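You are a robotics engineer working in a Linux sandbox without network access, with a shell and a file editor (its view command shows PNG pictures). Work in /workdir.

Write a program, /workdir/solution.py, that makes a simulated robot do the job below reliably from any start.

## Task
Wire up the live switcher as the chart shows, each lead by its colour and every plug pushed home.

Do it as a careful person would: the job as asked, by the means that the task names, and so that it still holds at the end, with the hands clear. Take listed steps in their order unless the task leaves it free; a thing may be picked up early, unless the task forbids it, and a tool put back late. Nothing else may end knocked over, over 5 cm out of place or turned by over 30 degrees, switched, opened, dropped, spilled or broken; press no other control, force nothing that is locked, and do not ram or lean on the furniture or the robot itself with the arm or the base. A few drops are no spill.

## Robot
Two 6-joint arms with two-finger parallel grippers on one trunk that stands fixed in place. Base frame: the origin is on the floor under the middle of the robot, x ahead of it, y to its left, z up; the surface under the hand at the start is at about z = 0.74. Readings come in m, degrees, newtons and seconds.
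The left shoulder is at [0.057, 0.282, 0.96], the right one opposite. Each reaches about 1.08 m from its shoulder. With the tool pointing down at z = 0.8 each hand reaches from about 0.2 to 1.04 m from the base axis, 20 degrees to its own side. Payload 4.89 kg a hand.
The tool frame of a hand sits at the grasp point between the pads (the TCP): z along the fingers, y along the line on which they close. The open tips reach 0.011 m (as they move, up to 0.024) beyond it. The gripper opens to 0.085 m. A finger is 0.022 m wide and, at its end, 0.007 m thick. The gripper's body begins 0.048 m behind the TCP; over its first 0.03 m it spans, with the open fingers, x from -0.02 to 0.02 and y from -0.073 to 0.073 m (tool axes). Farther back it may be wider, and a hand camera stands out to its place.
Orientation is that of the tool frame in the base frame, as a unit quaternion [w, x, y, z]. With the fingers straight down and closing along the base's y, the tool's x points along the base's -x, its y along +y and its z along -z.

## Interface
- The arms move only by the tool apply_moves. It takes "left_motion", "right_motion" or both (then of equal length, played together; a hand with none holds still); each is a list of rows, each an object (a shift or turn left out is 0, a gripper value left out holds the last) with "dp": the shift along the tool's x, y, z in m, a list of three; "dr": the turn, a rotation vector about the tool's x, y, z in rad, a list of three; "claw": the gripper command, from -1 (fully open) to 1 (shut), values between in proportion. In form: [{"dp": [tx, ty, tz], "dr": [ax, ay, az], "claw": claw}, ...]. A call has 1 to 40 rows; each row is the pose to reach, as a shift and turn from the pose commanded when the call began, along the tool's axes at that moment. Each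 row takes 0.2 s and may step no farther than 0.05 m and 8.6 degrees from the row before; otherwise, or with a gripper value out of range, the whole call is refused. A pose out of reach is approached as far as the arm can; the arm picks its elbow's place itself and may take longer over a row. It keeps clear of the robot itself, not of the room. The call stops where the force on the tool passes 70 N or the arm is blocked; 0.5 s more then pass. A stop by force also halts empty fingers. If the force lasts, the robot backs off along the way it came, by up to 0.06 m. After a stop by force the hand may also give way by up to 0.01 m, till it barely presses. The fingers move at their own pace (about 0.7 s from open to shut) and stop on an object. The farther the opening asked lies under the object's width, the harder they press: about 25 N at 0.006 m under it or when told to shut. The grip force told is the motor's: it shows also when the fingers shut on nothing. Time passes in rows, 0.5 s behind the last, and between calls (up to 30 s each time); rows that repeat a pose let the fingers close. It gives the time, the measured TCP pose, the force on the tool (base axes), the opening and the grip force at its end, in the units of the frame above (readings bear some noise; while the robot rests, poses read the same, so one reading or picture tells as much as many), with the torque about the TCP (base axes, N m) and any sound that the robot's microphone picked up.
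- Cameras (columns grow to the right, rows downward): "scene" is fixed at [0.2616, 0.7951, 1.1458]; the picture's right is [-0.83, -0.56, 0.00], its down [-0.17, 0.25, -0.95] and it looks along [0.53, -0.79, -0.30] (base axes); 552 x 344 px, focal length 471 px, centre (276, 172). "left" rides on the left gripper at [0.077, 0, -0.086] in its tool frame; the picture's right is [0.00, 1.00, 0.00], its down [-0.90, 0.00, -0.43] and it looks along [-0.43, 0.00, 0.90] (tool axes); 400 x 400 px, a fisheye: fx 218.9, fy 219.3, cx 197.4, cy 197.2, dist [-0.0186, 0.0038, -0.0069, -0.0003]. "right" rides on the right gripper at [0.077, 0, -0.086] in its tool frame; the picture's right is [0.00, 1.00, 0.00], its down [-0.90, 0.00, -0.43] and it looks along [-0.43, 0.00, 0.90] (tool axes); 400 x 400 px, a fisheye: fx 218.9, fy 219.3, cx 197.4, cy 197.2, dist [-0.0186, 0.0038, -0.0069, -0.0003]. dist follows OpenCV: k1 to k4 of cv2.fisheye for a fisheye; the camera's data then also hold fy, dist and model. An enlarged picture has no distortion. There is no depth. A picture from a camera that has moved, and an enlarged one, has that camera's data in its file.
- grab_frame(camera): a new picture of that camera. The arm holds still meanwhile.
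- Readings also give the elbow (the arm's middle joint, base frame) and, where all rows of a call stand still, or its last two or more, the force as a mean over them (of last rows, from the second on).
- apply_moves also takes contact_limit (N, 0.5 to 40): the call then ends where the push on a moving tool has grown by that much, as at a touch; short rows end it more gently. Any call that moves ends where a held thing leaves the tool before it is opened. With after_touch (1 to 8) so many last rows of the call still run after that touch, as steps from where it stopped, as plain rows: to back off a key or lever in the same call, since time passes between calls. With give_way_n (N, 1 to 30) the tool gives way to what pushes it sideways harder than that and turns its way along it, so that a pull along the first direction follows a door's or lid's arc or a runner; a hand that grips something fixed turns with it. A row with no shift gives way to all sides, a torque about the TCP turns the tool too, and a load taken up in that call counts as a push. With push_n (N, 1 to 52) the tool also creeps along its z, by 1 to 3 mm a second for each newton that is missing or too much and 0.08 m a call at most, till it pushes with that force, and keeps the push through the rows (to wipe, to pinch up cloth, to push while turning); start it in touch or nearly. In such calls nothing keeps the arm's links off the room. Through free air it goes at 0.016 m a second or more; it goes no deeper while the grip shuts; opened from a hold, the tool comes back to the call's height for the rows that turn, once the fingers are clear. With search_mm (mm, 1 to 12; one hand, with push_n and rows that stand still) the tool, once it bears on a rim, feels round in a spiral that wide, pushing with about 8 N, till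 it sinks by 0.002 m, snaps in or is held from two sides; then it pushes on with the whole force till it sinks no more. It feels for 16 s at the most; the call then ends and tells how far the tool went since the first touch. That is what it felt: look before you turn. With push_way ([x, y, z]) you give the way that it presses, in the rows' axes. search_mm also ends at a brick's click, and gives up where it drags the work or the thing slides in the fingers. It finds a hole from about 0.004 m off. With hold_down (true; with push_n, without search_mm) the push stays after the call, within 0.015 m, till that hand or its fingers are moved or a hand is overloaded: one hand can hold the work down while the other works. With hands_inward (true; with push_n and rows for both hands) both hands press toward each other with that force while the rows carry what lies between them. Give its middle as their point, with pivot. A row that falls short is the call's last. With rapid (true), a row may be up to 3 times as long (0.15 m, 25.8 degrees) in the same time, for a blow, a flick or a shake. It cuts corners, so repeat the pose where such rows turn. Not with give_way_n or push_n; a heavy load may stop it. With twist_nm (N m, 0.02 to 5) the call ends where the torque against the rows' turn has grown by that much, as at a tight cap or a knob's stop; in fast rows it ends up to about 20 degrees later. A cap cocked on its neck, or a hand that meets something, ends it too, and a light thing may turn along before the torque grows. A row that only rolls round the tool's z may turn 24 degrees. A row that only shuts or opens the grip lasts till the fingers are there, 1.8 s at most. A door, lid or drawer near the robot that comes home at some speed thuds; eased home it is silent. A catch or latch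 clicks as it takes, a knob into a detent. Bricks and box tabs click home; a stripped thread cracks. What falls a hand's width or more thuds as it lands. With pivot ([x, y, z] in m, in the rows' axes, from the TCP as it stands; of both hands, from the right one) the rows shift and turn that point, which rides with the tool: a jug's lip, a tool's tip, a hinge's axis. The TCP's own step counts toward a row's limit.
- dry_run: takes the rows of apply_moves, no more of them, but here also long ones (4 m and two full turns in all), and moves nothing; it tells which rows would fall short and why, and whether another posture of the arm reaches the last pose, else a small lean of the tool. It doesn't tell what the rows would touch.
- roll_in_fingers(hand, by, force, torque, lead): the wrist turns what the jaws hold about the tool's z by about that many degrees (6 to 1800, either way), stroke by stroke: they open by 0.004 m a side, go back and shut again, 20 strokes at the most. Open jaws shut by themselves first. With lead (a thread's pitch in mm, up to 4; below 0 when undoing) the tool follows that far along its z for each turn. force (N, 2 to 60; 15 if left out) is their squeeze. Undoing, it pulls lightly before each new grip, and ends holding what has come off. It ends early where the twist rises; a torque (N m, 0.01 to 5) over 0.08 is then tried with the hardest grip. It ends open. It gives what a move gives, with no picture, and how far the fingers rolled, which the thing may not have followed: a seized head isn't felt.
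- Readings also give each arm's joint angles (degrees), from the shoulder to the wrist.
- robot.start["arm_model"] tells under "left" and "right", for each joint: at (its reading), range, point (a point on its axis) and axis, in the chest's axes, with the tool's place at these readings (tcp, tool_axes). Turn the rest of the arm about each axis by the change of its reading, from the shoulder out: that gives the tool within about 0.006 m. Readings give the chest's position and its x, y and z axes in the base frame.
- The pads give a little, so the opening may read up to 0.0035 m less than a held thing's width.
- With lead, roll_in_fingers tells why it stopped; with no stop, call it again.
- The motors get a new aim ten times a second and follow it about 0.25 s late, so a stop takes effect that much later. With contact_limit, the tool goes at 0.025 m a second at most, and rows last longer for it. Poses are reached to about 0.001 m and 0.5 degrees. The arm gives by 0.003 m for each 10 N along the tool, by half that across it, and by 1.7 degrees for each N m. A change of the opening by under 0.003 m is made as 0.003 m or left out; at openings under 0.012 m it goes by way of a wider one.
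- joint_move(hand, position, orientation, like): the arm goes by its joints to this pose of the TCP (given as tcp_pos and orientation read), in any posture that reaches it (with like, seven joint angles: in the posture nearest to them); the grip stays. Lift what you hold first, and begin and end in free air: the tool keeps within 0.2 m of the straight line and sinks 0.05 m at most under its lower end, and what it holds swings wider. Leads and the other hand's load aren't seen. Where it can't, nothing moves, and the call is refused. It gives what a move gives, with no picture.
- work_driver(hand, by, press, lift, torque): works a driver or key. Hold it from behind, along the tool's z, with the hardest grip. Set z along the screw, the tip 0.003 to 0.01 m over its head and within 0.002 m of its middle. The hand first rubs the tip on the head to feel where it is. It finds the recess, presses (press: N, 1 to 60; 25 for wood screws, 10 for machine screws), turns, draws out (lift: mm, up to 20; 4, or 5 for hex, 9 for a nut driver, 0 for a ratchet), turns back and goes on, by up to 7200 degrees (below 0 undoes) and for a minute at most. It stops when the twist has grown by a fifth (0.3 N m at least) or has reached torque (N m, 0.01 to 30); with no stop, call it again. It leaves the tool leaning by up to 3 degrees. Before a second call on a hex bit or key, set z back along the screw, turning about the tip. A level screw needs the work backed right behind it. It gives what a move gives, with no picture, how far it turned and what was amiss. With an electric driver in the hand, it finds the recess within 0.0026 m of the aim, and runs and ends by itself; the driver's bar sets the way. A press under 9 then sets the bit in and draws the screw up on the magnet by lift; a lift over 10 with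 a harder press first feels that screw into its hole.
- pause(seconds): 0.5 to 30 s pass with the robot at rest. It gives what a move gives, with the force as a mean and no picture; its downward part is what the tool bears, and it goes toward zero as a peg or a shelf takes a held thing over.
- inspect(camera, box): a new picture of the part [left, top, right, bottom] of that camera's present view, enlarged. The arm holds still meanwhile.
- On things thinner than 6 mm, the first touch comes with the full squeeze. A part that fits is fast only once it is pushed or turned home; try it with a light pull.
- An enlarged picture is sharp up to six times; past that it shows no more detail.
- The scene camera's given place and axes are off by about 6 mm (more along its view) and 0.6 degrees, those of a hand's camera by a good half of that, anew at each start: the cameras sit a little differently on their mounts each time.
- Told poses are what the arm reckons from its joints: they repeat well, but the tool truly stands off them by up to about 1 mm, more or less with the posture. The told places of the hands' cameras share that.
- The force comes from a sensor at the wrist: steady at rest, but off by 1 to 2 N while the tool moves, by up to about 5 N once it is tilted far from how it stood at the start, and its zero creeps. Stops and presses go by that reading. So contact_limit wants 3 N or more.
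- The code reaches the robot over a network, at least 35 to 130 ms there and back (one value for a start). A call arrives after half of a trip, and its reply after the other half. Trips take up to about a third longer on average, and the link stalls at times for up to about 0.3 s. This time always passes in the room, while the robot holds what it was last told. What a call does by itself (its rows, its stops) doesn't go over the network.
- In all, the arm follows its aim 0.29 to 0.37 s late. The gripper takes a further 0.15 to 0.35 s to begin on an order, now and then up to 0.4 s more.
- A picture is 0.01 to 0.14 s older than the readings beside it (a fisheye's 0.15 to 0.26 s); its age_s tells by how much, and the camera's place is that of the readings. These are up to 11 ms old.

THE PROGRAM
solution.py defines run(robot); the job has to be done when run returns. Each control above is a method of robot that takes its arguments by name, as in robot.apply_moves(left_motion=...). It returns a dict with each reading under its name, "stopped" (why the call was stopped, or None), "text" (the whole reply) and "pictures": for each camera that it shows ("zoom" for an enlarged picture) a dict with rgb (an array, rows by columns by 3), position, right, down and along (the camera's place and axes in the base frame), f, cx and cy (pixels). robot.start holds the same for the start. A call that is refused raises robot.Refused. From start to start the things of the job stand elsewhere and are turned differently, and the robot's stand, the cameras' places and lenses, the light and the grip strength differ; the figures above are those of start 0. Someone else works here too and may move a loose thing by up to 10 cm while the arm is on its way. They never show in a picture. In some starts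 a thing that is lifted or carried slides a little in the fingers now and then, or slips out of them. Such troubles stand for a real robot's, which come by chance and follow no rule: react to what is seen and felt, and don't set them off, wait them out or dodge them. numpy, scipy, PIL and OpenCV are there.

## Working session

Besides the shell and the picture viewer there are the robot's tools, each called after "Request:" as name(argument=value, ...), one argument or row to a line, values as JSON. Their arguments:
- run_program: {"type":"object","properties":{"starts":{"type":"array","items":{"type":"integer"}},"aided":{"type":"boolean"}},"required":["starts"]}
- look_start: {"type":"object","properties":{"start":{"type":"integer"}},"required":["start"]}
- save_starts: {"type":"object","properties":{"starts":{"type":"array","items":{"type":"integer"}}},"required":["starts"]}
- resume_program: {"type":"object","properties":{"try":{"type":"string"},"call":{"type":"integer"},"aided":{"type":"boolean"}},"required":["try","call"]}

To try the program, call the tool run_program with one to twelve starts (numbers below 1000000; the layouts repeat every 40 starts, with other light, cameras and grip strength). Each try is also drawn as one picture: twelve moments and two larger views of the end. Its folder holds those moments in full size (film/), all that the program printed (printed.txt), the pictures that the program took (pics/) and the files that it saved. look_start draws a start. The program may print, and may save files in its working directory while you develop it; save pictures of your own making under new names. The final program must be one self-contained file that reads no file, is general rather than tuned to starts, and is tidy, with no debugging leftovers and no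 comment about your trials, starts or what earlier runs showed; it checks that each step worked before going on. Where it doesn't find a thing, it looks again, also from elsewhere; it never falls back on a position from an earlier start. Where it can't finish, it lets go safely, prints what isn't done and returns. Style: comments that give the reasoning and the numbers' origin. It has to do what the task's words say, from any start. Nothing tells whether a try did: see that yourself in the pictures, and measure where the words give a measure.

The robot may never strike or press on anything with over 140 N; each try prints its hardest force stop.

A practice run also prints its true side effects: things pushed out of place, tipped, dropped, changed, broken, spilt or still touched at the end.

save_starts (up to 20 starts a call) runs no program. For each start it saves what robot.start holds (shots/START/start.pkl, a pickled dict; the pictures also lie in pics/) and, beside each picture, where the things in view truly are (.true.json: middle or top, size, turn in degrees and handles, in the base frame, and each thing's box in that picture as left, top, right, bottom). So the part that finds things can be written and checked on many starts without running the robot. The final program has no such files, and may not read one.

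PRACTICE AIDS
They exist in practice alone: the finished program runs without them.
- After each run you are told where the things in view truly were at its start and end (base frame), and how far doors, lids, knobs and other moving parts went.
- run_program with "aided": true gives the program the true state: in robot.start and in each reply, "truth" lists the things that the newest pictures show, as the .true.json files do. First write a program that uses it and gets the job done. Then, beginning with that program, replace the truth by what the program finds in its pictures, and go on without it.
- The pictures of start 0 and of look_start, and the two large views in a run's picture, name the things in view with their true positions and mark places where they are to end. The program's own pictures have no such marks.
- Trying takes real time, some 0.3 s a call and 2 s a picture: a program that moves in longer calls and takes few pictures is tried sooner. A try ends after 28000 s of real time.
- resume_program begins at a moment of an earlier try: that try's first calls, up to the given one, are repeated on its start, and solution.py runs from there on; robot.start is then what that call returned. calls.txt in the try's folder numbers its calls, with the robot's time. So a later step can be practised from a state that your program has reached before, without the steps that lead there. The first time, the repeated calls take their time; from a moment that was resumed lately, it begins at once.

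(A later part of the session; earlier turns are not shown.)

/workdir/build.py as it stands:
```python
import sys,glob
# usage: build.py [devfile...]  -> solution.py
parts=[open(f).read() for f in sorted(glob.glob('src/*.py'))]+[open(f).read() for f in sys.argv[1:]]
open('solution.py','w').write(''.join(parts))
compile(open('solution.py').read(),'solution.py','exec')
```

```bash
cd /workdir && sed -n 560,895p solution.py
```

```text
    """The word between a socket's plate and the top of its device."""
    face = grid([0.0], np.arange(0.0205, -0.0205, -0.0003), np.arange(0.0275, 0.0105, -0.0003))
    return read(view.look_up(view.rgb[..., 1], socket(face)).T, LABELS)


def sheet(view, pose, half_width, half_height, cell):
    """A picture redrawn as seen from straight before a pose's y-z plane, and each pixel's place."""
    places = pose(grid([0.0], -np.arange(-half_width, half_width, cell),
                       -np.arange(-half_height, half_height, cell)).swapaxes(0, 1))
    return view.look_up(view.rgb, places), places


def paper_tint(rgb, colour):
    paper = cv2.dilate(blur(rgb, 1.5), np.ones((25, 25), np.uint8))
    return tint(rgb, blur(paper, 6) + 1, colour)


def chart_bar(view, board, colour):
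    """The middle of the line of this colour that is 0.09 m long and 0.007 m thick."""
    rgb, places = sheet(view, board, 0.28, 0.14, 0.0018)
    lines = cv2.blur(np.minimum(paper_tint(rgb, colour), 4), (51, 3))
    score = lines - np.maximum(np.roll(lines, 6, 0), np.roll(lines, -6, 0))
    return Pose(places.reshape(-1, 3)[score.argmax()], board.R)


def read_box(view, box, colour, phrases):
    """The text inside a frame of this colour (0.15 by 0.04 m), or None if that isn't seen whole."""
    rgb, _ = sheet(view, box, 0.11, 0.045, 0.0006)
    for least in (0.7, 0.45, 0.25):     # blur pales a thin line
        frame = ndimage.binary_dilation(paper_tint(rgb, colour) > least, np.ones((3, 3)))
        areas, _ = ndimage.label(ndimage.binary_fill_holes(frame) & ~frame)
        sizes = np.bincount(areas.ravel(), minlength=2)[1:]
        if sizes.max() > 9000:          # well over half of a box
            break
    else:
        return None
    pixels = np.argwhere(areas == 1 + sizes.argmax())[:, ::-1]
    corners = [pixels[np.argmax(pixels @ way)] for way in ([-1, -1], [1, -1], [1, 1], [-1, 1])]
    flatten = cv2.getPerspectiveTransform(np.float32(corners), np.float32([[-2, -6], [302, -6], [302, 76], [-2, 76]]))
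    return read(cv2.warpPerspective(rgb.mean(2), flatten, (300, 70)), phrases)


# ---------------------------------------------------------------- a hand with its camera

FULL_OPENING = 0.085


class Trouble(Exception):
    """A step did not work; the message says what was seen or felt."""


class Hand:
    def __init__(self, robot, side):
        self.robot, self.side = robot, side
        self.outward = 1 if side == "left" else -1
        self.shut, self.heard = False, set()
        self.take(robot.start)
        # The start's picture and pose tell where any point falls in this camera at any later pose.
        self.lens, self.lens_pose = View(robot.start["pictures"][side]), self.pose
        self.camera_shift, self.desk_colour = np.zeros(3), None

    def take(self, reply):
        w, x, y, z = reply[self.side + "_orientation"]
        self.pose = Pose(reply[self.side + "_tcp_pos"], Rotation.from_quat([x, y, z, w]).as_matrix())
        self.gap, self.stopped = reply[self.side + "_finger_gap"], reply.get("stopped")
        for sounds in re.findall(r"heard:(.*)", reply.get("text", "")):
            self.heard.update(re.findall(r"\w+", sounds))

    def call(self, control, **arguments):
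        try:
            return getattr(self.robot, control)(**arguments)
        except self.robot.Refused as refusal:
            raise Trouble(f"{control} was refused: {refusal}") from refusal

    def play(self, rows, **options):
        self.take(self.call("apply_moves", **{self.side + "_motion": rows}, **options))
        return not self.stopped

    def claw(self, opening):
        self.shut = opening == 0
        return {"claw": 1 - 2 * opening / FULL_OPENING}

    def grip(self, opening):
        self.play([self.claw(opening)] * 3)

    def press(self, force, way):
        self.play([{}] * 10, push_n=force, push_way=(self.pose.R.T @ way).tolist())

    def move(self, *targets, opening=None, pace=0.035, **options):
        """Straight lines through the poses, `pace` metres a row; False if it was stopped."""
        path = [self.pose]
        for target in targets:
            start = path[-1]
            distance, angle = gap_between(start, target)
            spin = Rotation.from_matrix(start.R.T @ target.R).as_rotvec()
            count = int(max(distance / pace, angle / 7)) + 1        # a row may turn 8.6 degrees
            path += [Pose(start.p + share * (target.p - start.p),
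                          start.R @ Rotation.from_rotvec(share * spin).as_matrix())
                     for share in np.arange(1, count + 1) / count]
        grip = {} if opening is None else self.claw(opening)
        for first in range(1, len(path), 37):                       # a call takes 40 rows
            steps = [self.pose.inverse() * pose for pose in path[first:first + 37]]
            rows = [{"dp": step.p.tolist(), "dr": Rotation.from_matrix(step.R).as_rotvec().tolist(), **grip}
                    for step in steps]
            if not self.play(rows + rows[-1:] * 3, **options):      # the repeats let the arm settle
                return False
        return True

    def go(self, *targets, **options):
        """A move through what should be free air."""
        if not self.move(*targets, **options):
            raise Trouble(f"the {self.side} hand was {self.stopped.split(';')[0]}")
        if gap_between(self.pose, targets[-1])[0] > 0.002:
            self.take(self.call("pause", seconds=0.6))
            self.move(targets[-1], **options)
        distance, angle = gap_between(self.pose, targets[-1])
        if distance > 0.008 or angle > 4:
            raise Trouble(f"the {self.side} hand fell short by {distance:.3f} m and {angle:.0f} degrees")

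    def carry(self, *targets):
        """Slowly, and stopping before a caught cord drags a device along; the lightest goes at 6 N."""
        self.go(*targets, pace=0.01, contact_limit=6)

    def picture(self, control, name, **options):
        """A picture taken at rest: a fisheye's is 0.2 s older than the place told with it."""
        for _ in range(3):
            before = self.pose
            picture = self.call(control, camera=self.side, **options)["pictures"][name]
            self.pose = View(picture).pose * self.lens.pose.inverse() * self.lens_pose
            if gap_between(before, self.pose)[0] < 0.0004:
                break
        return View(picture, self.pose.R @ self.camera_shift, self.desk_colour)

    def look_around(self):
        return self.picture("grab_frame", self.side)

    def look(self, point, radius):
        """An enlarged picture of what lies within `radius` of a point."""
        point = (self.lens_pose * self.pose.inverse())(point - self.pose.R @ self.camera_shift)
        half = np.clip(self.lens.focal[0] * radius / np.linalg.norm(point - self.lens.place), 22, 130)
        middle = np.clip(self.lens.project(point), half, np.array(self.lens.rgb.shape[1::-1]) - half)
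        box = np.round(np.r_[middle - half, middle + half]).astype(int)
        return self.picture("inspect", "zoom", box=box.tolist())


# ---------------------------------------------------------------- the job

TIP_REACH = 0.0238      # of the fingertips beyond the TCP, with the jaws 0.03 m open or less
LEAN = 15               # keeps the wrist back from the devices and shows plug and hole together
PLAY = 0.012            # of the open jaws round a plug: the gap to the next plug takes finger and half of this
CARRY_HEIGHT = 0.09     # of the TCP above the desk: the fingertips pass over plugged plugs
MOST_YAW = 115          # degrees that the wrist turns to either side with the fingers down
MOST_TROUBLES = 24      # three new attempts for each of the eight plugs


@dataclass
class Socket:
    name: str
    kind: Kind
    pose: Pose
    half_width: float   # of the piece of face that belongs to it
    plugged: bool = False   # a plug sticks in it
    latched: bool = False   # and was heard to snap home


def hand_points(opening):
    """The outside of fingers, body and camera in the tool's frame, as told and as pictures show it."""
    back = np.array([0, 0.01, 0.02, 0.03, 0.0375, 0.045, 0.051, 0.07, 0.087, 0.11, 0.15, 0.25])
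    wide = np.r_[opening / 2 + np.array([7, 9, 11, 14, 16, 30, 32]) / 1000, 0.058, 0.064, 0.06, 0.045, 0.045]
    deep = np.interp(back, [0.0375, 0.05, 0.09, 0.11], [0.011, 0.02, 0.02, 0.04])
    corners = grid([-1, 0, 1], [-1, -0.7, -0.4, 0.4, 0.7, 1], [0.0]).reshape(-1, 3)
    points = [corners * [x, y, 0] + [0, 0, TIP_REACH - z] for x, y, z in zip(deep, wide, back)]
    return np.vstack([*points, 0.022 * grid([-1, 1], [-1, 1], [-1, 1]).reshape(-1, 3) + [0.077, 0, -0.086]])


def gripping(place, yaw, lean=LEAN, tips_at=DESK):
    """The tool's pose with `place` (x, y) between the fingertips, their lowest edge at `tips_at`."""
    axes = tool_axes(yaw, lean)
    tcp = np.array([place[0], place[1], 0.0]) - (TIP_REACH - 0.003) * axes[:, 2]
    tcp[2] = tips_at + TIP_REACH * np.cos(np.radians(lean)) + 0.009 * np.sin(np.radians(abs(lean)))
    return Pose(tcp, axes)


def before_socket(socket, grasped):
    """The tool's pose with a held plug's tip 0.03 m before a socket."""
    return socket.pose * Pose([-0.03 - socket.kind.nose, 0, 0]) * grasped.inverse()


class Job:
    def __init__(self, robot):
        self.hands = [Hand(robot, "left"), Hand(robot, "right")]
        self.sockets = {}           # by the name that the chart uses
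        self.leads = {}             # colour: the names of its two sockets
        self.loose = []             # (pose, kind) of the plugs on the desk, as last seen
        self.tries = Counter()      # by socket name
        self.failed_holds = []      # places where a cord couldn't be taken

    # ------------------------------------------------------------ getting about

    def hand_for(self, y):
        return self.hands[0 if y > 0 else 1]

    @property
    def middle(self):
        """The middle of the switcher's row of sockets."""
        return np.mean([s.pose.p for s in self.sockets.values() if s.name not in DEVICES], 0)

    def home(self, hand):
        """High and to its own side, with half of the desk in view and the other hand's way free."""
        return Pose([self.middle[0] - 0.14, self.middle[1] + 0.25 * hand.outward, DESK + 0.22], tool_axes(0, LEAN))

    def route(self, start, target, height):
        """Up, back from the devices by half a hand's width, along them, and in and down again."""
        lane = min((socket.pose.p[0] for socket in self.sockets.values()), default=np.inf) - 0.07
        high = [Pose(np.maximum(pose.p, [-np.inf, -np.inf, DESK + height]), pose.R) for pose in (start, target)]
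        back = [Pose(np.minimum(pose.p, [lane, np.inf, np.inf]), pose.R) for pose in high]
        return high[0], *back, high[1], target

    def travel(self, hand, target, opening=FULL_OPENING):
        """Takes an empty hand to a pose, with the other one out of its way."""
        other = self.hands[hand is self.hands[0]]
        if (other.pose.p[1] - target.p[1]) * other.outward < 0.3:
            aside = Pose([0.6, target.p[1] + 0.36 * other.outward, DESK + 0.24], tool_axes(0, LEAN))
            other.go(*self.route(other.pose, aside, 0.11))
        hand.go(*self.route(hand.pose, target, 0.11), opening=opening)

    def obstacles(self):
        """Boxes that reach down to the desk: (pose, from x, to x, half width, top)."""
        for socket in self.sockets.values():
            # The cases end 0.033 m above their sockets; what stands on them keeps back from their edges.
            yield socket.pose, 0, 1, socket.half_width, 0.033
            if socket.name in DEVICES:
                yield socket.pose, 0.03, 1, socket.half_width - 0.02, 1
            if socket.plugged:      # the plug, and its cord for as far as that stands out stiffly
                yield socket.pose, -socket.kind.length - BOOT, 0, socket.kind.width / 2, socket.kind.height / 2
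                yield socket.pose, -socket.kind.length - 0.045, 0, 0, CORD / 2

    def room_for(self, tool, opening, also=()):
        """The hand's least distance from the obstacles, on its way straight down to here."""
        points, room = tool(hand_points(opening)), np.inf
        for pose, front, back, half_width, top in [*self.obstacles(), *also]:
            x, y, z = pose.inverse()(points).T
            room = min(room, np.max([front - x, x - back, np.abs(y) - half_width, z - top], 0).min())
        return room

    # ------------------------------------------------------------ looking the job over

    def calibrate(self, hand):
        """Finds how the camera sits on its mount, and what the desk's colour is to it."""
        best = 0.0
        for y in (0.25, 0.35, 0.18):        # a cord behind a pad spoils its outline, so other places follow
            hand.go(Pose([0.64, y * hand.outward, DESK + 0.12], tool_axes(0, 0)), opening=FULL_OPENING)
            view = hand.look(hand.pose.p, 0.055)
            offset, share = camera_offset(view, hand.pose, hand.gap)
            if share > best:
                best, hand.camera_shift = share, hand.camera_shift + offset
                patch = grid(np.arange(0.69, 0.78, 0.003), hand.pose.p[1] + np.arange(-0.05, 0.05, 0.003), [DESK])
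                hand.desk_colour = np.median(view.look_up(view.rgb, patch).reshape(-1, 3), 0)
            if share > 0.6:
                return
        if best < 0.3:
            raise Trouble(f"the {hand.side} camera doesn't show its fingers clearly")

    def sockets_in_view(self, hand, found):
        """Adds the labelled holes ahead of a hand to `found` as (label, round, pose)."""
        view = hand.look([hand.pose.p[0] + 0.18, hand.pose.p[1], DESK + 0.05], 0.2)
        for contrast, place, kind in socket_spots(view)[:14]:
            # Print on a device's top seems to stand in a wedge behind its hole.
            known = any(behind > -0.02 and abs(aside) < 0.02 + 0.7 * max(behind - 0.02, 0)
                        for behind, aside, _ in (place - pose.p for _, _, pose in found))
            if known or contrast < 0.2:
                continue
            close = hand.look(place, 0.05)
            guess = Pose(place, turn("z", face_yaw(close, place)))
            fits = {kind: fit_socket(close, kind, guess, 0.003) for kind in ([JACK] if kind.round else [HDMI, USB])}
            kind = max(fits, key=lambda kind: fits[kind][1])
            pose, share = fits[kind]
            # From near, a hole has a contrast of about 1; a plug's tip or a shadow has under 0.3.
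            if share > 0.7 and hole_contrast(close, kind, pose.p, pose.yaw).min() > 0.35:
                label = read_label(close, pose)
                if label:
                    found.append((label, kind.round, pose))

    def name_sockets(self, found):
        """Holes that stand in a row are the switcher's; a lone one belongs to a small device."""
        for label, is_round, pose in found:
            in_row = any(0 < np.linalg.norm(other.p - pose.p) < 1.5 * SOCKET_PITCH for _, _, other in found)
            if in_row and label in PORTS and PORTS[label].round == is_round:
                yield Socket("SWITCHER " + label, PORTS[label], pose, 0.026)
            for name, (kind, word, width) in DEVICES.items():
                if not in_row and word == label and kind.round == is_round:
                    yield Socket(name, kind, pose, width / 2)

    def find_sockets(self):
        """Looks along the row of devices, from other places again until every socket is known."""
        plugged = {name: socket for name, socket in self.sockets.items() if socket.plugged}
        found = [(None, None, socket.pose) for socket in plugged.values()]
        # One look takes in 0.3 m of the row. Later rounds look between the first ones, and from farther back.
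        for x, sideways in ((0.68, (0.12, 0.38)), (0.70, (0.0, 0.25, 0.5)), (0.60, (0.06, 0.31, 0.56))):
            for hand in self.hands:
                for y in sideways:
                    self.travel(hand, Pose([x, y * hand.outward, DESK + 0.18], tool_axes(0, 38)))
                    self.sockets_in_view(hand, found)
            named = {socket.name: socket for socket in self.name_sockets(found)} | plugged
            self.sockets |= named
            if len(named) == len(PORTS) + len(DEVICES):
                return
        if all(name in DEVICES for name in self.sockets):
            raise Trouble("the switcher wasn't found")

    def read_chart(self):
        """The chart stands behind the switcher: a row is a device, a coloured bar and a port.

        The microphone's neck may stand before some boxes; those are read from farther aside.
        """
        board, devices, ports = Pose(self.middle + [0.25, 0.04, 0.1], turn("y", 30)), {}, {}   # it leans back
        # The boxes' middles lie 0.12 m to either side of the bar's, and a little higher.
        columns = ((devices, 0.12, DEVICES), (ports, -0.12, ["SWITCHER " + port for port in PORTS]))
        for aside in (-0.03, -0.18, -0.32, 0.1, 0.34):
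            hand, eye = self.hands[aside < 0], self.middle + [-0.12, aside, 0.25]
            self.travel(hand, Pose(eye, tool_axes(np.degrees(np.arctan2(0.04 - aside, 0.45)), 60)))
            view = hand.look(board.p, 0.28)
            for colour, (texts, offset, phrases) in itertools.product(HUES, columns):
                if not texts.get(colour):
                    box = chart_bar(view, board, colour) * Pose([0, offset, 0.01])
                    texts[colour] = read_box(hand.look(box.p, 0.115), box, colour, phrases)
            if all(devices.values()) and all(ports.values()):
                break
        for colour in filter(ports.get, HUES):
            kind = PORTS[ports[colour].removeprefix("SWITCHER ")]
            # A box that stayed hidden can only name a device that takes this plug and has no other row.
            names = [devices[colour]] if devices[colour] else set(DEVICES) - set(devices.values())
            fitting = [name for name in names if DEVICES[name][0] is kind]
            if len(fitting) == 1:
                self.leads[colour] = (fitting[0], ports[colour])
                print(f"chart: {fitting[0]} - {colour} - {ports[colour]}")
```

```bash
cd /workdir && ls dev; for f in dev/*; do echo "== $f"; wc -l $f; done; sed -n 85,160p runs/059_start30033/calls.txt | tr '\n' ';'
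```

```text
chart.py
collect.py
drag.py
exp1.py
exp2.py
fault.py
log.py
moved.py
pry.py
reseat_all.py
resume.py
tol.py
== dev/chart.py
22 dev/chart.py
== dev/collect.py
31 dev/collect.py
== dev/drag.py
18 dev/drag.py
== dev/exp1.py
13 dev/exp1.py
== dev/exp2.py
16 dev/exp2.py
== dev/fault.py
28 dev/fault.py
== dev/log.py
90 dev/log.py
== dev/moved.py
14 dev/moved.py
== dev/pry.py
16 dev/pry.py
== dev/reseat_all.py
11 dev/reseat_all.py
== dev/resume.py
8 dev/resume.py
== dev/tol.py
17 dev/tol.py
85 116.5 s apply_moves;86 118.0 s apply_moves;87 119.9 s apply_moves;88 123.8 s apply_moves;89 123.8 s inspect;90 130.3 s apply_moves;91 130.3 s inspect;92 130.4 s inspect;93 132.0 s apply_moves;94 132.1 s inspect;95 134.2 s apply_moves;96 135.8 s apply_moves;97 138.3 s apply_moves;98 140.2 s apply_moves;99 141.7 s apply_moves;100 144.6 s apply_moves;101 147.3 s apply_moves;102 150.0 s apply_moves;103 152.7 s apply_moves;104 155.4 s apply_moves;105 156.7 s apply_moves;106 158.6 s apply_moves;107 160.1 s apply_moves;108 163.8 s apply_moves;109 166.5 s apply_moves;110 166.6 s inspect;111 171.6 s apply_moves;112 173.1 s apply_moves;113 174.9 s apply_moves;114 177.6 s apply_moves;115 180.3 s apply_moves;116 183.0 s apply_moves;117 185.7 s apply_moves;118 187.5 s apply_moves;119 191.4 s apply_moves;120 194.1 s apply_moves;121 197.7 s apply_moves;122 200.1 s apply_moves;123 204.8 s apply_moves;124 204.9 s inspect;125 204.9 s inspect;126 207.2 s apply_moves;127 208.8 s apply_moves;128 212.4 s apply_moves;129 216.0 s apply_moves;130 216.0 s inspect;131 216.5 s inspect;132 216.7 s inspect;133 217.0 s inspect;134 220.9 s apply_moves;135 220.9 s inspect;136 221.0 s inspect;137 221.6 s inspect;138 224.9 s apply_moves;139 225.0 s inspect;140 225.5 s inspect;141 225.8 s inspect;142 226.0 s inspect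;143 229.9 s apply_moves;144 229.9 s inspect;145 230.4 s inspect;146 234.9 s apply_moves;147 236.0 s pause;148 237.7 s apply_moves;149 237.8 s inspect;150 241.9 s apply_moves;151 241.9 s inspect;152 246.0 s apply_moves;153 246.1 s inspect;154 250.8 s apply_moves;155 250.8 s inspect;156 250.9 s inspect;157 255.1 s apply_moves;158 255.2 s inspect;159 259.3 s apply_moves;160 259.4 s inspect;
```

```bash
cd /workdir && sed -n 140,400p solution.py
```

```text
    `outline(view, pose)` gives points of the model and the picture directions in which the image
    should fall there. `spread` is how far the guess may be off, in the model's own axes (3 x m,
    3 x rad); `reaches` (m) are the shrinking distances within which edges are sought. Gives the
    pose and the share of the outline that lies on an edge.
    """
    scale, x, share = view.scale(guess.p), np.zeros(6), 0.0
    for reach in reaches:
        points, normals = outline(view, guess.nudged(x))
        pixels = view.project(guess.nudged(x)(points))
        offsets, fall = edge_offsets(image, pixels, normals, max(reach * scale, 2.0))
        good = (fall > least_fall) & view.shows(pixels)
        if good.sum() < 8:
            return guess.nudged(x), 0.0
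        edges = pixels + offsets[:, None] * normals

        def misses(six):
            return np.sum((view.project(guess.nudged(six)(points)) - edges) * normals, 1)[good]

        tolerance = max(reach * scale / 4, 0.6)
        slopes = np.stack([(misses(x + d) - misses(x)) / 1e-5 for d in 1e-5 * np.eye(6)], 1)
        for _ in range(5):
            miss = misses(x)
            # Neighbouring points err alike, so each counts as if it were three tolerances unsure.
            weight = 1 / (1 + (miss / tolerance) ** 2) ** 2 / (3 * tolerance) ** 2
            prior = 1 / np.square(spread)
            x = x - np.linalg.solve(slopes.T * weight @ slopes + np.diag(prior),
                                    slopes.T @ (weight * miss) + prior * x)
        share = np.sum(np.abs(misses(x)) < max(1.2, 0.0004 * scale)) / len(points)
    return guess.nudged(x), share


def along_segments(view, pose, starts, ends, spacing):
    """Points on line segments of a model, with their directions turned a quarter in the picture."""
    points, normals = [], []
    for a, b, along in zip(starts, ends, view.project(pose(ends)) - view.project(pose(starts))):
        count = max(1, round(np.linalg.norm(b - a) / spacing))
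        points.append(a + (np.arange(count)[:, None] + 0.5) / count * (b - a))
        normals.append(np.tile([along[1], -along[0]] / (np.linalg.norm(along) + 1e-9), (count, 1)))
    return np.vstack(points), np.vstack(normals)


# ---------------------------------------------------------------- the kit

@dataclass(frozen=True)
class Kind:
    """Sizes (m) of one kind of plug and of its hole, as measured in enlarged pictures."""
    width: float
    height: float
    length: float       # of the coloured body; a plug's frame sits in its middle, x to the tip
    tip: float          # the metal part, which goes in whole
    hole: tuple
    round: bool = False

    @property
    def nose(self):
        return self.length / 2 + self.tip


HDMI = Kind(0.020, 0.012, 0.032, 0.009, (0.0152, 0.0057))
USB = Kind(0.017, 0.010, 0.032, 0.009, (0.0132, 0.0057))
JACK = Kind(0.014, 0.014, 0.033, 0.029, (0.00755, 0.00755), round=True)
BOOT = 0.010                    # the cone between a plug's body and its cord
CORD = 0.005                    # thick
DESK = 0.74                     # as told
SOCKET_HEIGHT = 0.040           # above the desk
SOCKET_PITCH = 0.042            # on the switcher

# The words that the kit can carry. Which socket goes to which, and by what colour, is read anew.
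PORTS = {"MIC": JACK, "PHONES": JACK, "CAM 1": HDMI, "CAM 2": HDMI, "OUT": HDMI, "USB": USB}
LABELS = [*PORTS, "IN"]
# A small device has one socket, in the middle of its face: (kind, label, width of the face).
DEVICES = {"CAMERA OUT": (HDMI, "OUT", 0.13), "MICROPHONE OUT": (JACK, "OUT", 0.085),
           "MONITOR IN": (HDMI, "IN", 0.13), "RECORDER USB": (USB, "USB", 0.10)}

# A lead's hue is its direction in the plane of (log red/green, log blue/green) once the desk's
# own colour is divided out: (direction, half width in degrees, least strength that counts).
HUES = {"yellow": (-76, 17, 0.30), "orange": (-44, 17, 0.38),
        "green": (-133, 32, 0.20), "blue": (125, 40, 0.17)}


def tint(rgb, desk_colour, colour):
    """How strongly each pixel has a lead's colour; 1 is the least that counts."""
    direction, half_width, least = HUES[colour]
    level = np.log(blur(rgb, 0.7) / desk_colour + 0.15)       # the offset quiets dark, noisy pixels
    red, blue = level[..., 0] - level[..., 1], level[..., 2] - level[..., 1]
    off = np.abs((np.degrees(np.arctan2(blue, red)) - direction + 180) % 360 - 180)
    return np.hypot(red, blue) / least * np.clip((half_width + 5 - off) / 10, 0, 1)


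def lead_tint(view, *colours):
    """1 where a pixel surely shows a lead of one of these colours, 0 where it doesn't."""
    strongest = np.max([tint(view.rgb, view.desk_colour, colour) for colour in colours], 0)
    return np.clip(2 * strongest - 1.5, 0, 1)


def ring(x, half_y, half_z, count=24):
    angle = np.linspace(0, 2 * np.pi, count, endpoint=False)
    return np.stack([np.full(count, x), half_y * np.cos(angle), half_z * np.sin(angle)], 1)


def body_points(kind):
    """Points whose hull is a plug's body. Its edges are rounded by about 1.6 mm."""
    rounding = 0.0016
    ball = rounding * np.vstack([ring(np.sin(a), np.cos(a), np.cos(a), 12) for a in np.radians(range(-90, 91, 30))])
    half = np.array([kind.length, kind.width, kind.height]) / 2 - rounding
    if kind.round:
        core = np.vstack([ring(side * half[0], half[1], half[2]) for side in (-1, 1)])
    else:
        core = grid([-1, 1], [-1, 1], [-1, 1]).reshape(-1, 3) * half
    return (core[:, None] + ball).reshape(-1, 3)


def boot_points(kind, margin=0.0):
    back = -kind.length / 2
    return np.vstack([ring(back, 0.004 + margin, 0.004 + margin),
                      ring(back - BOOT - 5 * margin, 0.003 + margin, 0.003 + margin)])


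def hull(view, pose, points):
    """The points on a convex part's outline, in the order that makes normals point outward."""
    pixels = view.project(pose(points)).astype(np.float32)
    return points[cv2.convexHull(pixels, returnPoints=False).ravel()]


def inside(pixels, polygon):
    polygon = polygon.astype(np.float32)
    return np.array([cv2.pointPolygonTest(polygon, (float(u), float(v)), False) > 0
                     for u, v in pixels])


def plug_outline(kind):
    """The outline of body and boot, without the stretches where one runs into the other."""
    body, boot, cord = body_points(kind), boot_points(kind), boot_points(kind, 0.0012)

    def outline(view, pose):
        def rim(part, cover):
            corners = hull(view, pose, part)
            points, normals = along_segments(view, pose, corners, np.roll(corners, -1, 0), 0.001)
            free = ~inside(view.project(pose(points)), view.project(pose(hull(view, pose, cover))))
            return points[free], normals[free]

        points, normals = rim(body, cord)
        more, more_normals = rim(boot, body * 1.1)
        flank = np.abs(more[:, 0] + kind.length / 2 + BOOT / 2) < 0.45 * BOOT
        return np.vstack([points, more[flank]]), np.vstack([normals, more_normals[flank]])

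    return outline


# ---------------------------------------------------------------- where a hand's camera sits

def pad_outline(gap):
    """The far edge and the tip edge of both pads' inner faces, in the open tool's frame."""
    starts, ends = [], []
    for side in (-1, 1):
        y = side * gap / 2
        for a, b in (([-0.011, y, -0.018], [-0.011, y, 0.006]), ([-0.006, y, 0.011], [0.006, y, 0.011])):
            starts.append(b if side < 0 else a)
            ends.append(a if side < 0 else b)
    return lambda view, pose: along_segments(view, pose, np.array(starts), np.array(ends), 0.0007)


def camera_offset(view, tool, gap):
    """The camera's true place less its told one (tool axes), from the dark pads over the desk."""
    darkness = -np.log(blur(view.rgb.mean(2), 0.8) + 40)
    outline = pad_outline(gap)
    points, normals = outline(view, tool)
    steps = np.arange(-0.013, 0.0131, 0.001)        # well over three times the mounts' stated scatter
    shifts = grid(steps, steps, steps).reshape(-1, 3)
    pixels = view.project(tool(points + shifts[:, None]))
    fall = sample(darkness, pixels - 2.5 * normals) - sample(darkness, pixels + 2.5 * normals)
    guess = tool * Pose(shifts[np.argmax(np.clip(fall, -0.2, 0.4).sum(1))])
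    found, share = fit_pose(view, -view.rgb.mean(2), outline, guess, [0.003] * 3 + [1e-6] * 3,
                            (0.001, 0.0006, 0.0004), 12)
    return -tool.inverse()(found.p), share


# ---------------------------------------------------------------- finding plugs and cords

CELL = 0.0015           # of the maps of the desk; about one pixel of a hand's camera at 0.3 m


def desk_map(view, height):
    """The places that a hand's camera overlooks, and which of them are in its picture."""
    places = grid(view.place[0] + np.arange(-0.15, 0.36, CELL),
                  view.place[1] + np.arange(-0.36, 0.36, CELL), [DESK + height])
    return places, view.shows(view.project(places))


def strip_mean(field, yaw, length, aside, width):
    """A map's mean over a strip that runs along `yaw`, `aside` of each cell."""
    along, across, _ = np.moveaxis(CELL * grid(np.arange(-18, 19), np.arange(-18, 19), [0]) @ turn("z", yaw), -1, 0)
    mask = np.float32((np.abs(along) < length / 2) & (np.abs(across - aside) < width / 2))
    return cv2.filter2D(np.float32(field), -1, mask / mask.sum())


def plug_spots(view, colour, kind):
    """Where a lead swells to a plug's size, with bare desk on both sides; the clearest first."""
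    places, shown = desk_map(view, kind.height / 2)
    lead = np.where(shown, np.clip(view.look_up(tint(view.rgb, view.desk_colour, colour), places) - 0.6, 0, 1), 1)
    score = 0.0
    for yaw in range(0, 180, 15):
        flanks = [strip_mean(lead, yaw, 0.9 * kind.length, side * 0.3 * kind.width, 0.004) for side in (-1, 1)]
        beside = [strip_mean(lead, yaw, 0.9 * kind.length, side * (kind.width / 2 + 0.008), 0.005) for side in (-1, 1)]
        score = np.maximum(score, np.minimum(*flanks) - np.maximum(*beside))
    score = blur(score, 1.0)
    peaks = (score == ndimage.maximum_filter(score, 25)) & (score > 0.5) & shown     # a cord scores 0.4
    return places[peaks][np.argsort(-score[peaks])]


def other_leads(view, colour):
    return lead_tint(view, *set(HUES) - {colour})


def covered_length(view, colour, kind, plug):
    """How much of a plug's length, body and metal tip, is hidden by other leads."""
    along = np.arange(-kind.length / 2, kind.nose - 0.004, 0.001)
    points = grid(along, [-0.3 * kind.width, 0, 0.3 * kind.width], [0.3 * kind.height])
    points[along > kind.length / 2 - 0.004, :, 1:] = 0      # of the thin tip, only the middle line
    return 0.001 * view.look_up(other_leads(view, colour), plug(points)).max(1).sum()


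def cord_spots(view, colour, clear):
    """Stretches of a cord with no other lead in a strip `clear` wide, as poses with x along the cord."""
    places, shown = desk_map(view, CORD / 2)
    cord = np.where(shown, view.look_up(lead_tint(view, colour), places), 0)
    others = np.where(shown, view.look_up(other_leads(view, colour), places), 1)
    yaws = np.arange(-90, 90, 10)
    # Its own colour close beside means a plug's body; farther out, a loop.
    beside = ((-0.012, 0.011), (-0.007, 0.004), (0.007, 0.004), (0.012, 0.011))
    scores = np.array([strip_mean(cord, yaw, 0.026, 0, 0.004) - 8 * strip_mean(others, yaw, 0.03, 0, clear)
                       - 2 * np.max([strip_mean(cord, yaw, 0.026, *strip) for strip in beside], 0) for yaw in yaws])
    score = blur(scores.max(0), 0.8)
    peaks = (score == ndimage.maximum_filter(score, 5)) & (score > 0.5)
    return [Pose(place, turn("z", yaw)) for place, yaw in zip(places[peaks], yaws[scores.argmax(0)[peaks]])]


def outline_contrast(view, coloured, outline, pose, shifts):
    """For each shift of a plug, how much more coloured the picture is inside its outline than outside."""
    points, normals = (part[::2] for part in outline(view, pose))
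    pixels, band = view.project(pose(points) + shifts[:, None]), 0.0014 * view.scale(pose.p) * normals
    return np.mean(sample(coloured, pixels - band) - sample(coloured, pixels + band), 1)


def fit_plug(view, colour, kind, outline, guess, spread):
    """Refines a plug's pose. Edges are sought in a measure of colour that is linear in the light,
    so that blur doesn't move them, and capped, so that shading on the plug makes none."""
    direction, level = np.radians(HUES[colour][0]), view.rgb / view.desk_colour
    chroma = level @ [np.cos(direction), -np.cos(direction) - np.sin(direction), np.sin(direction)]
    full = np.percentile(view.look_up(chroma, guess(0.6 * body_points(kind))), 70)
    if full < 0.03:
        return guess, 0.0
    return fit_pose(view, np.minimum(chroma / full, 0.7), outline, guess, spread,
                    (0.003, 0.002, 0.001, 0.0006, 0.0004), 0.08)


def find_plug(view, colour, kind, near, yaws=range(0, 360, 8)):
    """The pose of a plug within 0.012 m of a place, and the share of its outline that is seen."""
    coloured, outline, matches = blur(lead_tint(view, colour), 1.0), plug_outline(kind), []
    steps = np.arange(-0.012, 0.0121, 0.0015)
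```

```bash
cd /workdir && cat dev/log.py && python3 build.py dev/log.py && echo built
```

```text
# ---- development logging only
import pickle, time as _time
_run = run
_L = {'views': [], 'T': {}, 'n': 0, 't': 0}
_LOG = open('log.txt', 'w')
def _say(*a): print(f"[{_L['n']} t={_L['t']:.0f}]", *a, file=_LOG, flush=True)
def _f(p): return '(' + ' '.join(f'{x:.4f}' for x in p) + ')'
def _pose(P):
    if P is None: return 'None'
    e = Rotation.from_matrix(P.R).as_euler('ZYX', degrees=True)
    return f"{_f(P.p)} y{e[0]:.1f} p{e[1]:.1f} r{e[2]:.1f}"
def _truth(name, near):
    c = [t for t in _L.get('last', []) if t['name'] == name]
    if not c: return ''
    t = min(c, key=lambda t: np.linalg.norm(np.array(t['centre']) - near))
    return f"TRUE {t['centre']} y{t['yaw']+90:.0f} tilt{t['tilt']}"
def _keep(tag, view, **k):
    d = dict(view.__dict__); d['rgb'] = d['rgb'].astype(np.uint8); _L['views'].append((tag, _L['n'], d, k))
def run(robot):
    class R:
        start = robot.start; Refused = robot.Refused
        def __getattr__(s, name):
            def call(**k):
                r = getattr(robot, name)(**k); _L['n'] += 1; _L['t'] = r.get('t', _L['t'])
                if 'truth' in r and r.get('pictures'): _L['last'] = r['truth']
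                extra = [l for l in r.get('text', '').splitlines() if 'heard' in l or 'felt' in l or 'short' in l or 'left the' in l]
                h = 'left' if 'left_motion' in k else 'right'
                if k.get('contact_limit') == 3: _L['touch'].append((r[h + '_tcp_pos'], bool(r.get('stopped'))))
                if 'push_n' in k or extra or (r.get('stopped') and (k.get('contact_limit', 9) > 4 or _L.get('lg'))):
                    _say('  call', {a: b for a, b in k.items() if 'motion' not in a and a != 'push_way'}, r.get(h + '_tcp_pos'), r.get(h + '_wrist_force'), str(r.get('stopped'))[:110], [e[:160] for e in extra])
                return r
            return call
    g = globals()
    def wrap(name, after, owner=None):
        f = getattr(owner, name) if owner else g[name]
        def w(*a, **k):
            r = f(*a, **k); after(r, *a, **k); return r
        setattr(owner, name, w) if owner else g.__setitem__(name, w)
    def before(name, fn, owner):
        f = getattr(owner, name)
        def w(*a, **k): fn(*a, **k); return f(*a, **k)
        setattr(owner, name, w)
    names = {HDMI: 'HDMI', USB: 'USB', JACK: 'JACK'}
    def a_lying(r, view, colour, kind, near, yaws=None):
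        _keep('check' if yaws is not None else 'lying', view, kind=names[kind], pose=(r[0].p, r[0].R), share=r[1], colour=colour, near=near)
        if yaws is not None: _say(f'  check {colour} {r[1]:.2f}', ((r[0].p - near) * 1000).round(1), f'plug {r[0].yaw:.1f} face {face_yaw(view, near + [kind.length / 2, 0, 0]):.1f}')
    wrap('find_plug', a_lying)
    def a_held(r, view, colour, kind, tool, expected):
        P = tool * r[0]; _keep('held', view, kind=names[kind], pose=(P.p, P.R), share=r[1], colour=colour, tool=(tool.p, tool.R), expected=(expected.p, expected.R))
        c = P([(kind.tip - BOOT) / 2, 0, 0]); d = expected.inverse() * r[0]
        _say(f'  held {r[1]:.2f} mid', _pose(Pose(c, P.R)), 'chg', (d.p * 1000).round(1), f'{gap_between(expected, r[0])[1]:.0f}deg', _truth(colour + ' plug', c))
    wrap('held_plug', a_held)
    def a_sock(r, view, kind, guess, within):
        if within > .003: _say(f'  socket {r[1]:.2f}', _f(r[0].p), f'y{r[0].yaw:.1f} chg', ((r[0].p - guess.p) * 1000).round(1))
        _keep('sock' if within > .003 else 'sock0', view, kind=names[kind], pose=(r[0].p, r[0].R), share=r[1])
    wrap('fit_socket', a_sock)
    wrap('cord_spots', lambda r, view, colour, clear: _keep('cord', view, pts=np.array([p.p for p in r]).reshape(-1, 3), colour=colour))
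    wrap('calibrate', lambda r, s, h: _say('calib', h.side, (h.camera_shift * 1000).round(1), h.desk_colour.round()), Job)
    wrap('find_sockets', lambda r, s: _say('sockets', '; '.join(f"{n.replace('SWITCHER','sw')} {k.pose.p[0]:.3f} {k.pose.p[1]:.3f} {k.pose.yaw:.0f}" for n, k in s.sockets.items())), Job)
    wrap('survey', lambda r, s: _say('survey', '; '.join(c[0] + ' ' + ', '.join(f"{p.p[0]:.3f} {p.p[1]:.3f} {p.yaw:.0f}" for p in ps) for c, ps in r.items())), Job)
    wrap('choose', lambda r, s, l: _say('CHOOSE', r[0], r[1].name, _pose(r[2])), Job)
    wrap('look_around', lambda r, h: _keep('survey', r, side=h.side), Hand)
    wrap('pinch', lambda r, s, h, tool, *w, **kw: _say(f'  pinched {h.side} {(h.pose.p[2]-tool.p[2])*1000:.1f} above, gap {h.gap}', _pose(h.pose)), Job)
    def a_cov(r, view, colour, kind, plug):
        _keep('lift', view, kind=names[kind], pose=(plug.p, plug.R), share=r * 100, colour=colour)
        if r > 0.0005: _say(f'  COVERED {r*1000:.1f}')
    wrap('covered_length', a_cov)
    before('reseat', lambda s, h, c, k, p: _say('RESEAT', k.name, _pose(p), _truth(c + ' plug', p.p)), Job)
    before('set_aside', lambda *a: _say('SET ASIDE'), Job)
    before('let_go', lambda *a: _L.update(lg=1), Job); wrap('let_go', lambda *a: _L.update(lg=0), Job)
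    before('pull_clear', lambda *a, **k: _say('PULL CLEAR', k), Job)
    before('touch', lambda s, h, mouth, way: _L.update(touch=[], mouth=mouth, way=way), Job)
    def rel(p): return ((np.array(p) - _L['mouth'].p) @ turn('z', Pose([0,0,0], np.c_[_L['way'], UP, UP]).yaw) * 1000).round(1)
    wrap('touch', lambda r, s, h, mouth, way: _say('  touch', *[f"{rel(p)}{'' if st else ' free'}" for p, st in _L['touch']]), Job)
    wrap('push_home', lambda r, s, h, k, held: _say('  PLUGGED' if k.latched else '  STUCK' if k.plugged else '  MISSED', k.name, _f(k.pose.p), rel(h.pose.p), f"{gap_between(h.pose, _L['mouth'])[1]:.1f}deg"), Job)
    def a_box(r, view, middle, colour, phrases):
        _keep('box', view, middle=(middle.p, middle.R), colour=colour, text=r)
        if not r: _say('  box unread', colour, _f(middle.p))
    wrap('read_box', a_box)
    wrap('read_chart', lambda r, s: _say('chart', '; '.join(f'{c} {a} {b}' for c, (a, b) in s.leads.items())), Job)
    _init = Trouble.__init__
    def init(s, *a): _say('TROUBLE', str(a[0])[:200]); _init(s, *a)
    Trouble.__init__ = init
    _p = print
    g['print'] = lambda *a, **k: None if (not k and (str(a[0]).startswith('chart') or 'snapped' in str(a[0]))) else _p(*[str(x)[:70] if not k else x for x in a], **k)
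    try: _run(R())
    finally:
        pickle.dump(_L['views'], open('views.pkl', 'wb')); _say('cpu', round(_time.process_time()))
built
```

Request:
run_program(
  starts=[30033],
)

```text
start 30033: the program ran to its end; ended at 686 s after 381 calls; force stops 0; side effects: none; picture: runs/060_start30033/film.png
truly, at the start (base frame, m): yellow lead middle [0.654, 0.201, 0.744]; yellow plug middle [0.759, 0.393, 0.746], turned -89.0 degrees; yellow plug middle [0.755, 0.004, 0.746], turned -93.0 degrees; green lead middle [0.653, 0.2, 0.744]; green plug middle [0.761, 0.283, 0.747], turned -102.0 degrees; green plug middle [0.695, 0.085, 0.747], turned -102.0 degrees; blue lead middle [0.607, -0.228, 0.743]; blue plug middle [0.681, -0.023, 0.746], turned -83.0 degrees; blue plug middle [0.727, -0.411, 0.746], turned -83.0 degrees; orange lead middle [0.648, -0.259, 0.743]; orange plug middle [0.706, -0.15, 0.745], turned -86.0 degrees; orange plug middle [0.721, -0.359, 0.745], turned -86.0 degrees; recorder middle [0.912, -0.217, 0.775], turned -90.0 degrees; monitor middle [0.919, -0.37, 0.842], turned -90.0 degrees; desk microphone middle [0.895, 0.179, 0.872], turned -83.0 degrees; remote camera middle [0.918, 0.322, 0.817], turned -89.0 degrees
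truly, at the end (base frame, m): yellow lead middle [0.727, 0.143, 0.759]; yellow plug middle [0.832, 0.32, 0.78], turned -89.0 degrees; yellow plug middle [0.834, -0.041, 0.78], turned -90.0 degrees; green lead middle [0.741, 0.118, 0.762]; green plug middle [0.829, 0.171, 0.78], turned -82.0 degrees; green plug middle [0.845, 0.084, 0.78], turned -89.0 degrees; blue lead middle [0.707, -0.225, 0.758]; blue plug middle [0.834, -0.083, 0.78], turned -90.0 degrees; blue plug middle [0.834, -0.37, 0.78], turned -90.0 degrees; orange lead middle [0.747, -0.167, 0.767]; orange plug middle [0.834, -0.125, 0.78], turned -91.0 degrees; orange plug middle [0.833, -0.217, 0.78], turned -90.0 degrees; desk microphone middle [0.903, 0.181, 0.872], turned -83.0 degrees; remote camera middle [0.918, 0.322, 0.817], turned -89.0 degrees; recorder middle [0.919, -0.217, 0.775], turned -90.0 degrees; monitor middle [0.92, -0.37, 0.842], turned -90.0 degrees
done: every plug is home
```

```bash
cd /workdir && python3 build.py && cmp solution.py solution_056.py && echo restored; grep -n -A32 "CHOOSE green SWITCHER" runs/060_start30033/log.txt | cut -c1-260
```

```text
restored
17:[83 t=98] CHOOSE green SWITCHER MIC (0.6867 0.0846 0.7466) y-10.6 p0.8 r0.0
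18-[90 t=116]   pinched left 2.1 above, gap 0.0137 (0.6803 0.0868 0.7674) y167.0 p14.9 r179.7
19-[95 t=127]   held 0.83 mid (0.7858 0.0833 0.7795) y0.1 p1.0 r-0.3 chg [ 0.2 -0.  -0.1] 1deg 
20-[95 t=127]   socket 1.00 (0.8516 0.0827 0.7800) y-0.0 chg [ 0.1 -0.6 -0. ]
21-[97 t=129]   held 0.85 mid (0.7926 0.0830 0.7796) y0.1 p-0.1 r0.2 chg [ 0.2 -0.  -0.1] 1deg 
22-[97 t=129]   socket 1.00 (0.8512 0.0829 0.7800) y-0.0 chg [-0.5  0.2  0. ]
23-[100 t=135]   touch [1.3 0.4 0.1]
24-[103 t=142]   touch [3.1 0.2 0.2]
25-[104 t=144]   call {'push_n': 20} [0.8092, 0.083, 0.8019] [-19.8, 2.0, 6.8] None []
26-[105 t=147]   call {'push_n': 26} [0.8109, 0.0831, 0.8018] [-23.9, 4.2, 4.9] None []
27-[106 t=150]   call {'push_n': 32} [0.8111, 0.0831, 0.8019] [-32.2, 4.8, 6.5] None []
28-[107 t=153]   call {'push_n': 1} [0.8107, 0.0831, 0.801] [-1.4, 2.9, 2.7] None []
29-[108 t=154]   call {'contact_limit': 5} [0.8095, 0.0833, 0.8009] [-3.0, 2.1, 0.9] stopped in row 3 (left hand): the force on the tool changed by as much as was asked; the commanded pose now li []
30-[108 t=154]   STUCK SWITCHER MIC (0.8510 0.0829 0.7800) [11.8  0.4  0.4] 0.4deg
31-[113 t=163]   check green 0.35 [-12.2  -0.3  -0.6] plug 1.7 face 0.0
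32-[113 t=163]   check green 0.90 [-3.5 -0.3 -0.7] plug 1.4 face 0.0
33-[113 t=163] RESEAT SWITCHER MIC (0.8109 0.0826 0.7793) y1.4 p-0.9 r0.1 
34-[117 t=174]   call {'push_n': 20} [0.8033, 0.0833, 0.7976] [-19.8, 4.0, 2.6] None []
35-[118 t=177]   call {'push_n': 26} [0.8037, 0.0831, 0.7972] [-26.7, 5.9, 1.8] None []
36-[119 t=180]   call {'push_n': 32} [0.804, 0.0828, 0.7971] [-31.2, 6.3, 2.2] None []
37-[120 t=183]   call {'push_n': 1} [0.8036, 0.0833, 0.7978] [-1.3, 2.1, -0.3] None []
38-[121 t=184]   call {'contact_limit': 5} [0.8028, 0.0833, 0.7986] [-0.7, 1.8, 0.4] stopped in row 5 (left hand): the force on the tool changed by as much as was asked; the commanded pose now li []
39-[121 t=184]   STUCK SWITCHER MIC (0.8510 0.0829 0.7800) [ 5.1  0.4 -1.9] 1.2deg
40-[123 t=191]   call {'push_n': 1} [0.7927, 0.0828, 0.7983] [-0.2, 1.8, 0.1] None []
41-[127 t=202]   held 0.98 mid (0.7871 0.0838 0.7769) y0.3 p-9.5 r0.1 chg [ 2.1  0.5 -4.7] 10deg 
42-[127 t=202]   socket 1.00 (0.8519 0.0834 0.7800) y0.0 chg [ 1.   0.5 -0. ]
43-[129 t=204]   held 0.91 mid (0.7927 0.0834 0.7800) y-0.2 p-0.1 r-0.1 chg [ 1.9  0.5 -4.6] 10deg 
44-[129 t=204]   socket 1.00 (0.8516 0.0832 0.7800) y0.0 chg [-0.3 -0.2 -0. ]
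45-[132 t=211]   touch [-0.5  0.3 -0.9]
46-[135 t=217]   touch [ 3.5 -0.2 -0. ]
47-[136 t=220]   call {'push_n': 20} [0.819, 0.0834, 0.8054] [-16.5, 0.8, -0.6] None []
48-[137 t=223]   call {'push_n': 26} [0.8296, 0.0833, 0.8051] [-25.4, 3.0, 1.0] None ['heard: snap']
49-[137 t=223]   PLUGGED SWITCHER MIC (0.8518 0.0830 0.7800) [31.6 -0.2 -0.3] 1.0deg
```

```bash
cd /workdir && for d in runs/05[6-9]_start300*; do echo "$(basename $d) $(tail -1 $d/calls.txt) moves=$(grep -c apply_moves $d/calls.txt) retries=$(grep -c 'once more' $d/printed.txt)"; done; echo; grep -lE "STUCK" runs/*/log.txt | wc -l; ls runs/*/log.txt | wc -l; grep -E "STUCK|MISSED" runs/0[345]*/log.txt | cut -c1-150 | tail -60
```

```text
056_start30000 339 581.0 s apply_moves moves=184 retries=0
056_start30001 330 574.8 s apply_moves moves=188 retries=0
056_start30002 361 629.6 s apply_moves moves=189 retries=0
056_start30003 369 672.6 s apply_moves moves=211 retries=0
056_start30004 355 565.0 s apply_moves moves=189 retries=0
056_start30005 330 588.3 s apply_moves moves=186 retries=0
056_start30006 331 608.5 s apply_moves moves=189 retries=0
056_start30007 320 572.0 s apply_moves moves=186 retries=0
056_start30008 316 572.4 s apply_moves moves=186 retries=0
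056_start30009 330 557.7 s apply_moves moves=185 retries=0
057_start30010 354 652.3 s apply_moves moves=211 retries=0
057_start30011 332 579.3 s apply_moves moves=188 retries=0
057_start30012 353 610.3 s apply_moves moves=199 retries=0
057_start30013 377 648.1 s apply_moves moves=211 retries=0
057_start30014 333 591.2 s apply_moves moves=188 retries=0
057_start30015 327 580.4 s apply_moves moves=186 retries=0
057_start30016 359 599.1 s apply_moves moves=191 retries=0
057_start30017 345 582.6 s apply_moves moves=186 retries=0
057_start30018 329 566.3 s apply_moves moves=186 retries=0
057_start30019 322 586.4 s apply_moves moves=186 retries=0
058_start30020 328 598.6 s apply_moves moves=185 retries=0
058_start30021 332 570.6 s apply_moves moves=187 retries=0
058_start30022 321 573.4 s apply_moves moves=187 retries=0
058_start30023 329 564.6 s apply_moves moves=189 retries=0
058_start30024 329 574.1 s apply_moves moves=185 retries=0
058_start30025 348 629.3 s apply_moves moves=199 retries=0
058_start30026 389 640.3 s apply_moves moves=214 retries=1
058_start30027 333 593.7 s apply_moves moves=185 retries=0
058_start30028 337 626.5 s apply_moves moves=199 retries=0
058_start30029 316 567.7 s apply_moves moves=185 retries=0
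059_start30030 340 598.2 s apply_moves moves=198 retries=0
059_start30031 321 581.7 s apply_moves moves=187 retries=0
059_start30032 350 670.5 s apply_moves moves=200 retries=0
059_start30033 660 1211.3 s apply_moves moves=379 retries=2
059_start30034 333 570.1 s apply_moves moves=186 retries=0
059_start30035 333 564.5 s apply_moves moves=185 retries=0
059_start30036 369 674.7 s apply_moves moves=211 retries=0
059_start30037 319 552.8 s apply_moves moves=185 retries=0
059_start30038 313 571.4 s apply_moves moves=184 retries=0
059_start30039 336 628.5 s apply_moves moves=197 retries=0

5
209
runs/034_start36/log.txt:[299 t=559]   MISSED SWITCHER CAM 2 (0.9197 -0.0927 0.7800) [   9. -360.   -3.] 0.6deg
runs/054_start14/log.txt:[213 t=359]   STUCK MICROPHONE OUT (0.8989 0.1238 0.7800) [73.  -1.  -7.2] 0.5deg
runs/054_start94/log.txt:[217 t=367]   STUCK MICROPHONE OUT (0.8921 0.1227 0.7800) [66.1 -2.  -5.5] 0.6deg
```

```bash
cd /workdir && python3 - <<'E'
import glob
for d in sorted(glob.glob('runs/05[6-9]_start300*'))+['runs/060_start30033']:
    L=[l.split() for l in open(d+'/calls.txt')]
    t=[float(l[1]) for l in L]; k=[l[3] for l in L]
    runs=[];c=0
    for i in range(1,len(L)):
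        if k[i]=='apply_moves' and 2.55<t[i]-t[i-1]<2.95: c+=1
        else:
            if c>=4: runs.append((i,c))
            c=0
    # longest stretch of moves with no picture between
    best=[];c=0
    for i in range(len(L)):
        if k[i]=='apply_moves': c+=1
        else:
            if c>=15: best.append((i,c))
            c=0
    if runs or best: print(d[5:],runs,best)
E
```

```text
056_start30002 [(78, 4)] []
056_start30003 [(356, 4)] []
056_start30004 [(262, 5)] [(268, 16)]
056_start30005 [(210, 4)] []
056_start30008 [(204, 4)] []
057_start30010 [(334, 4)] []
057_start30011 [(212, 4)] []
057_start30012 [(284, 5)] []
057_start30013 [(363, 4)] []
057_start30014 [] [(82, 15)]
057_start30015 [(145, 4)] []
057_start30016 [(76, 4)] []
057_start30017 [(219, 4)] []
058_start30020 [(214, 4)] []
058_start30021 [] [(117, 15)]
058_start30022 [(242, 4)] []
058_start30023 [(211, 4)] [(218, 16)]
058_start30024 [(217, 4)] []
058_start30026 [(374, 6)] []
058_start30027 [(111, 4), (217, 4)] []
058_start30028 [(322, 6)] []
059_start30030 [(326, 5)] []
059_start30031 [(206, 4)] []
059_start30033 [(104, 5), (117, 4), (418, 5), (432, 4), (440, 4), (635, 4)] [(109, 15), (423, 15), (446, 21)]
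059_start30039 [(322, 5)] []
060_start30033 [(107, 5), (120, 4), (138, 4)] [(112, 15)]
```

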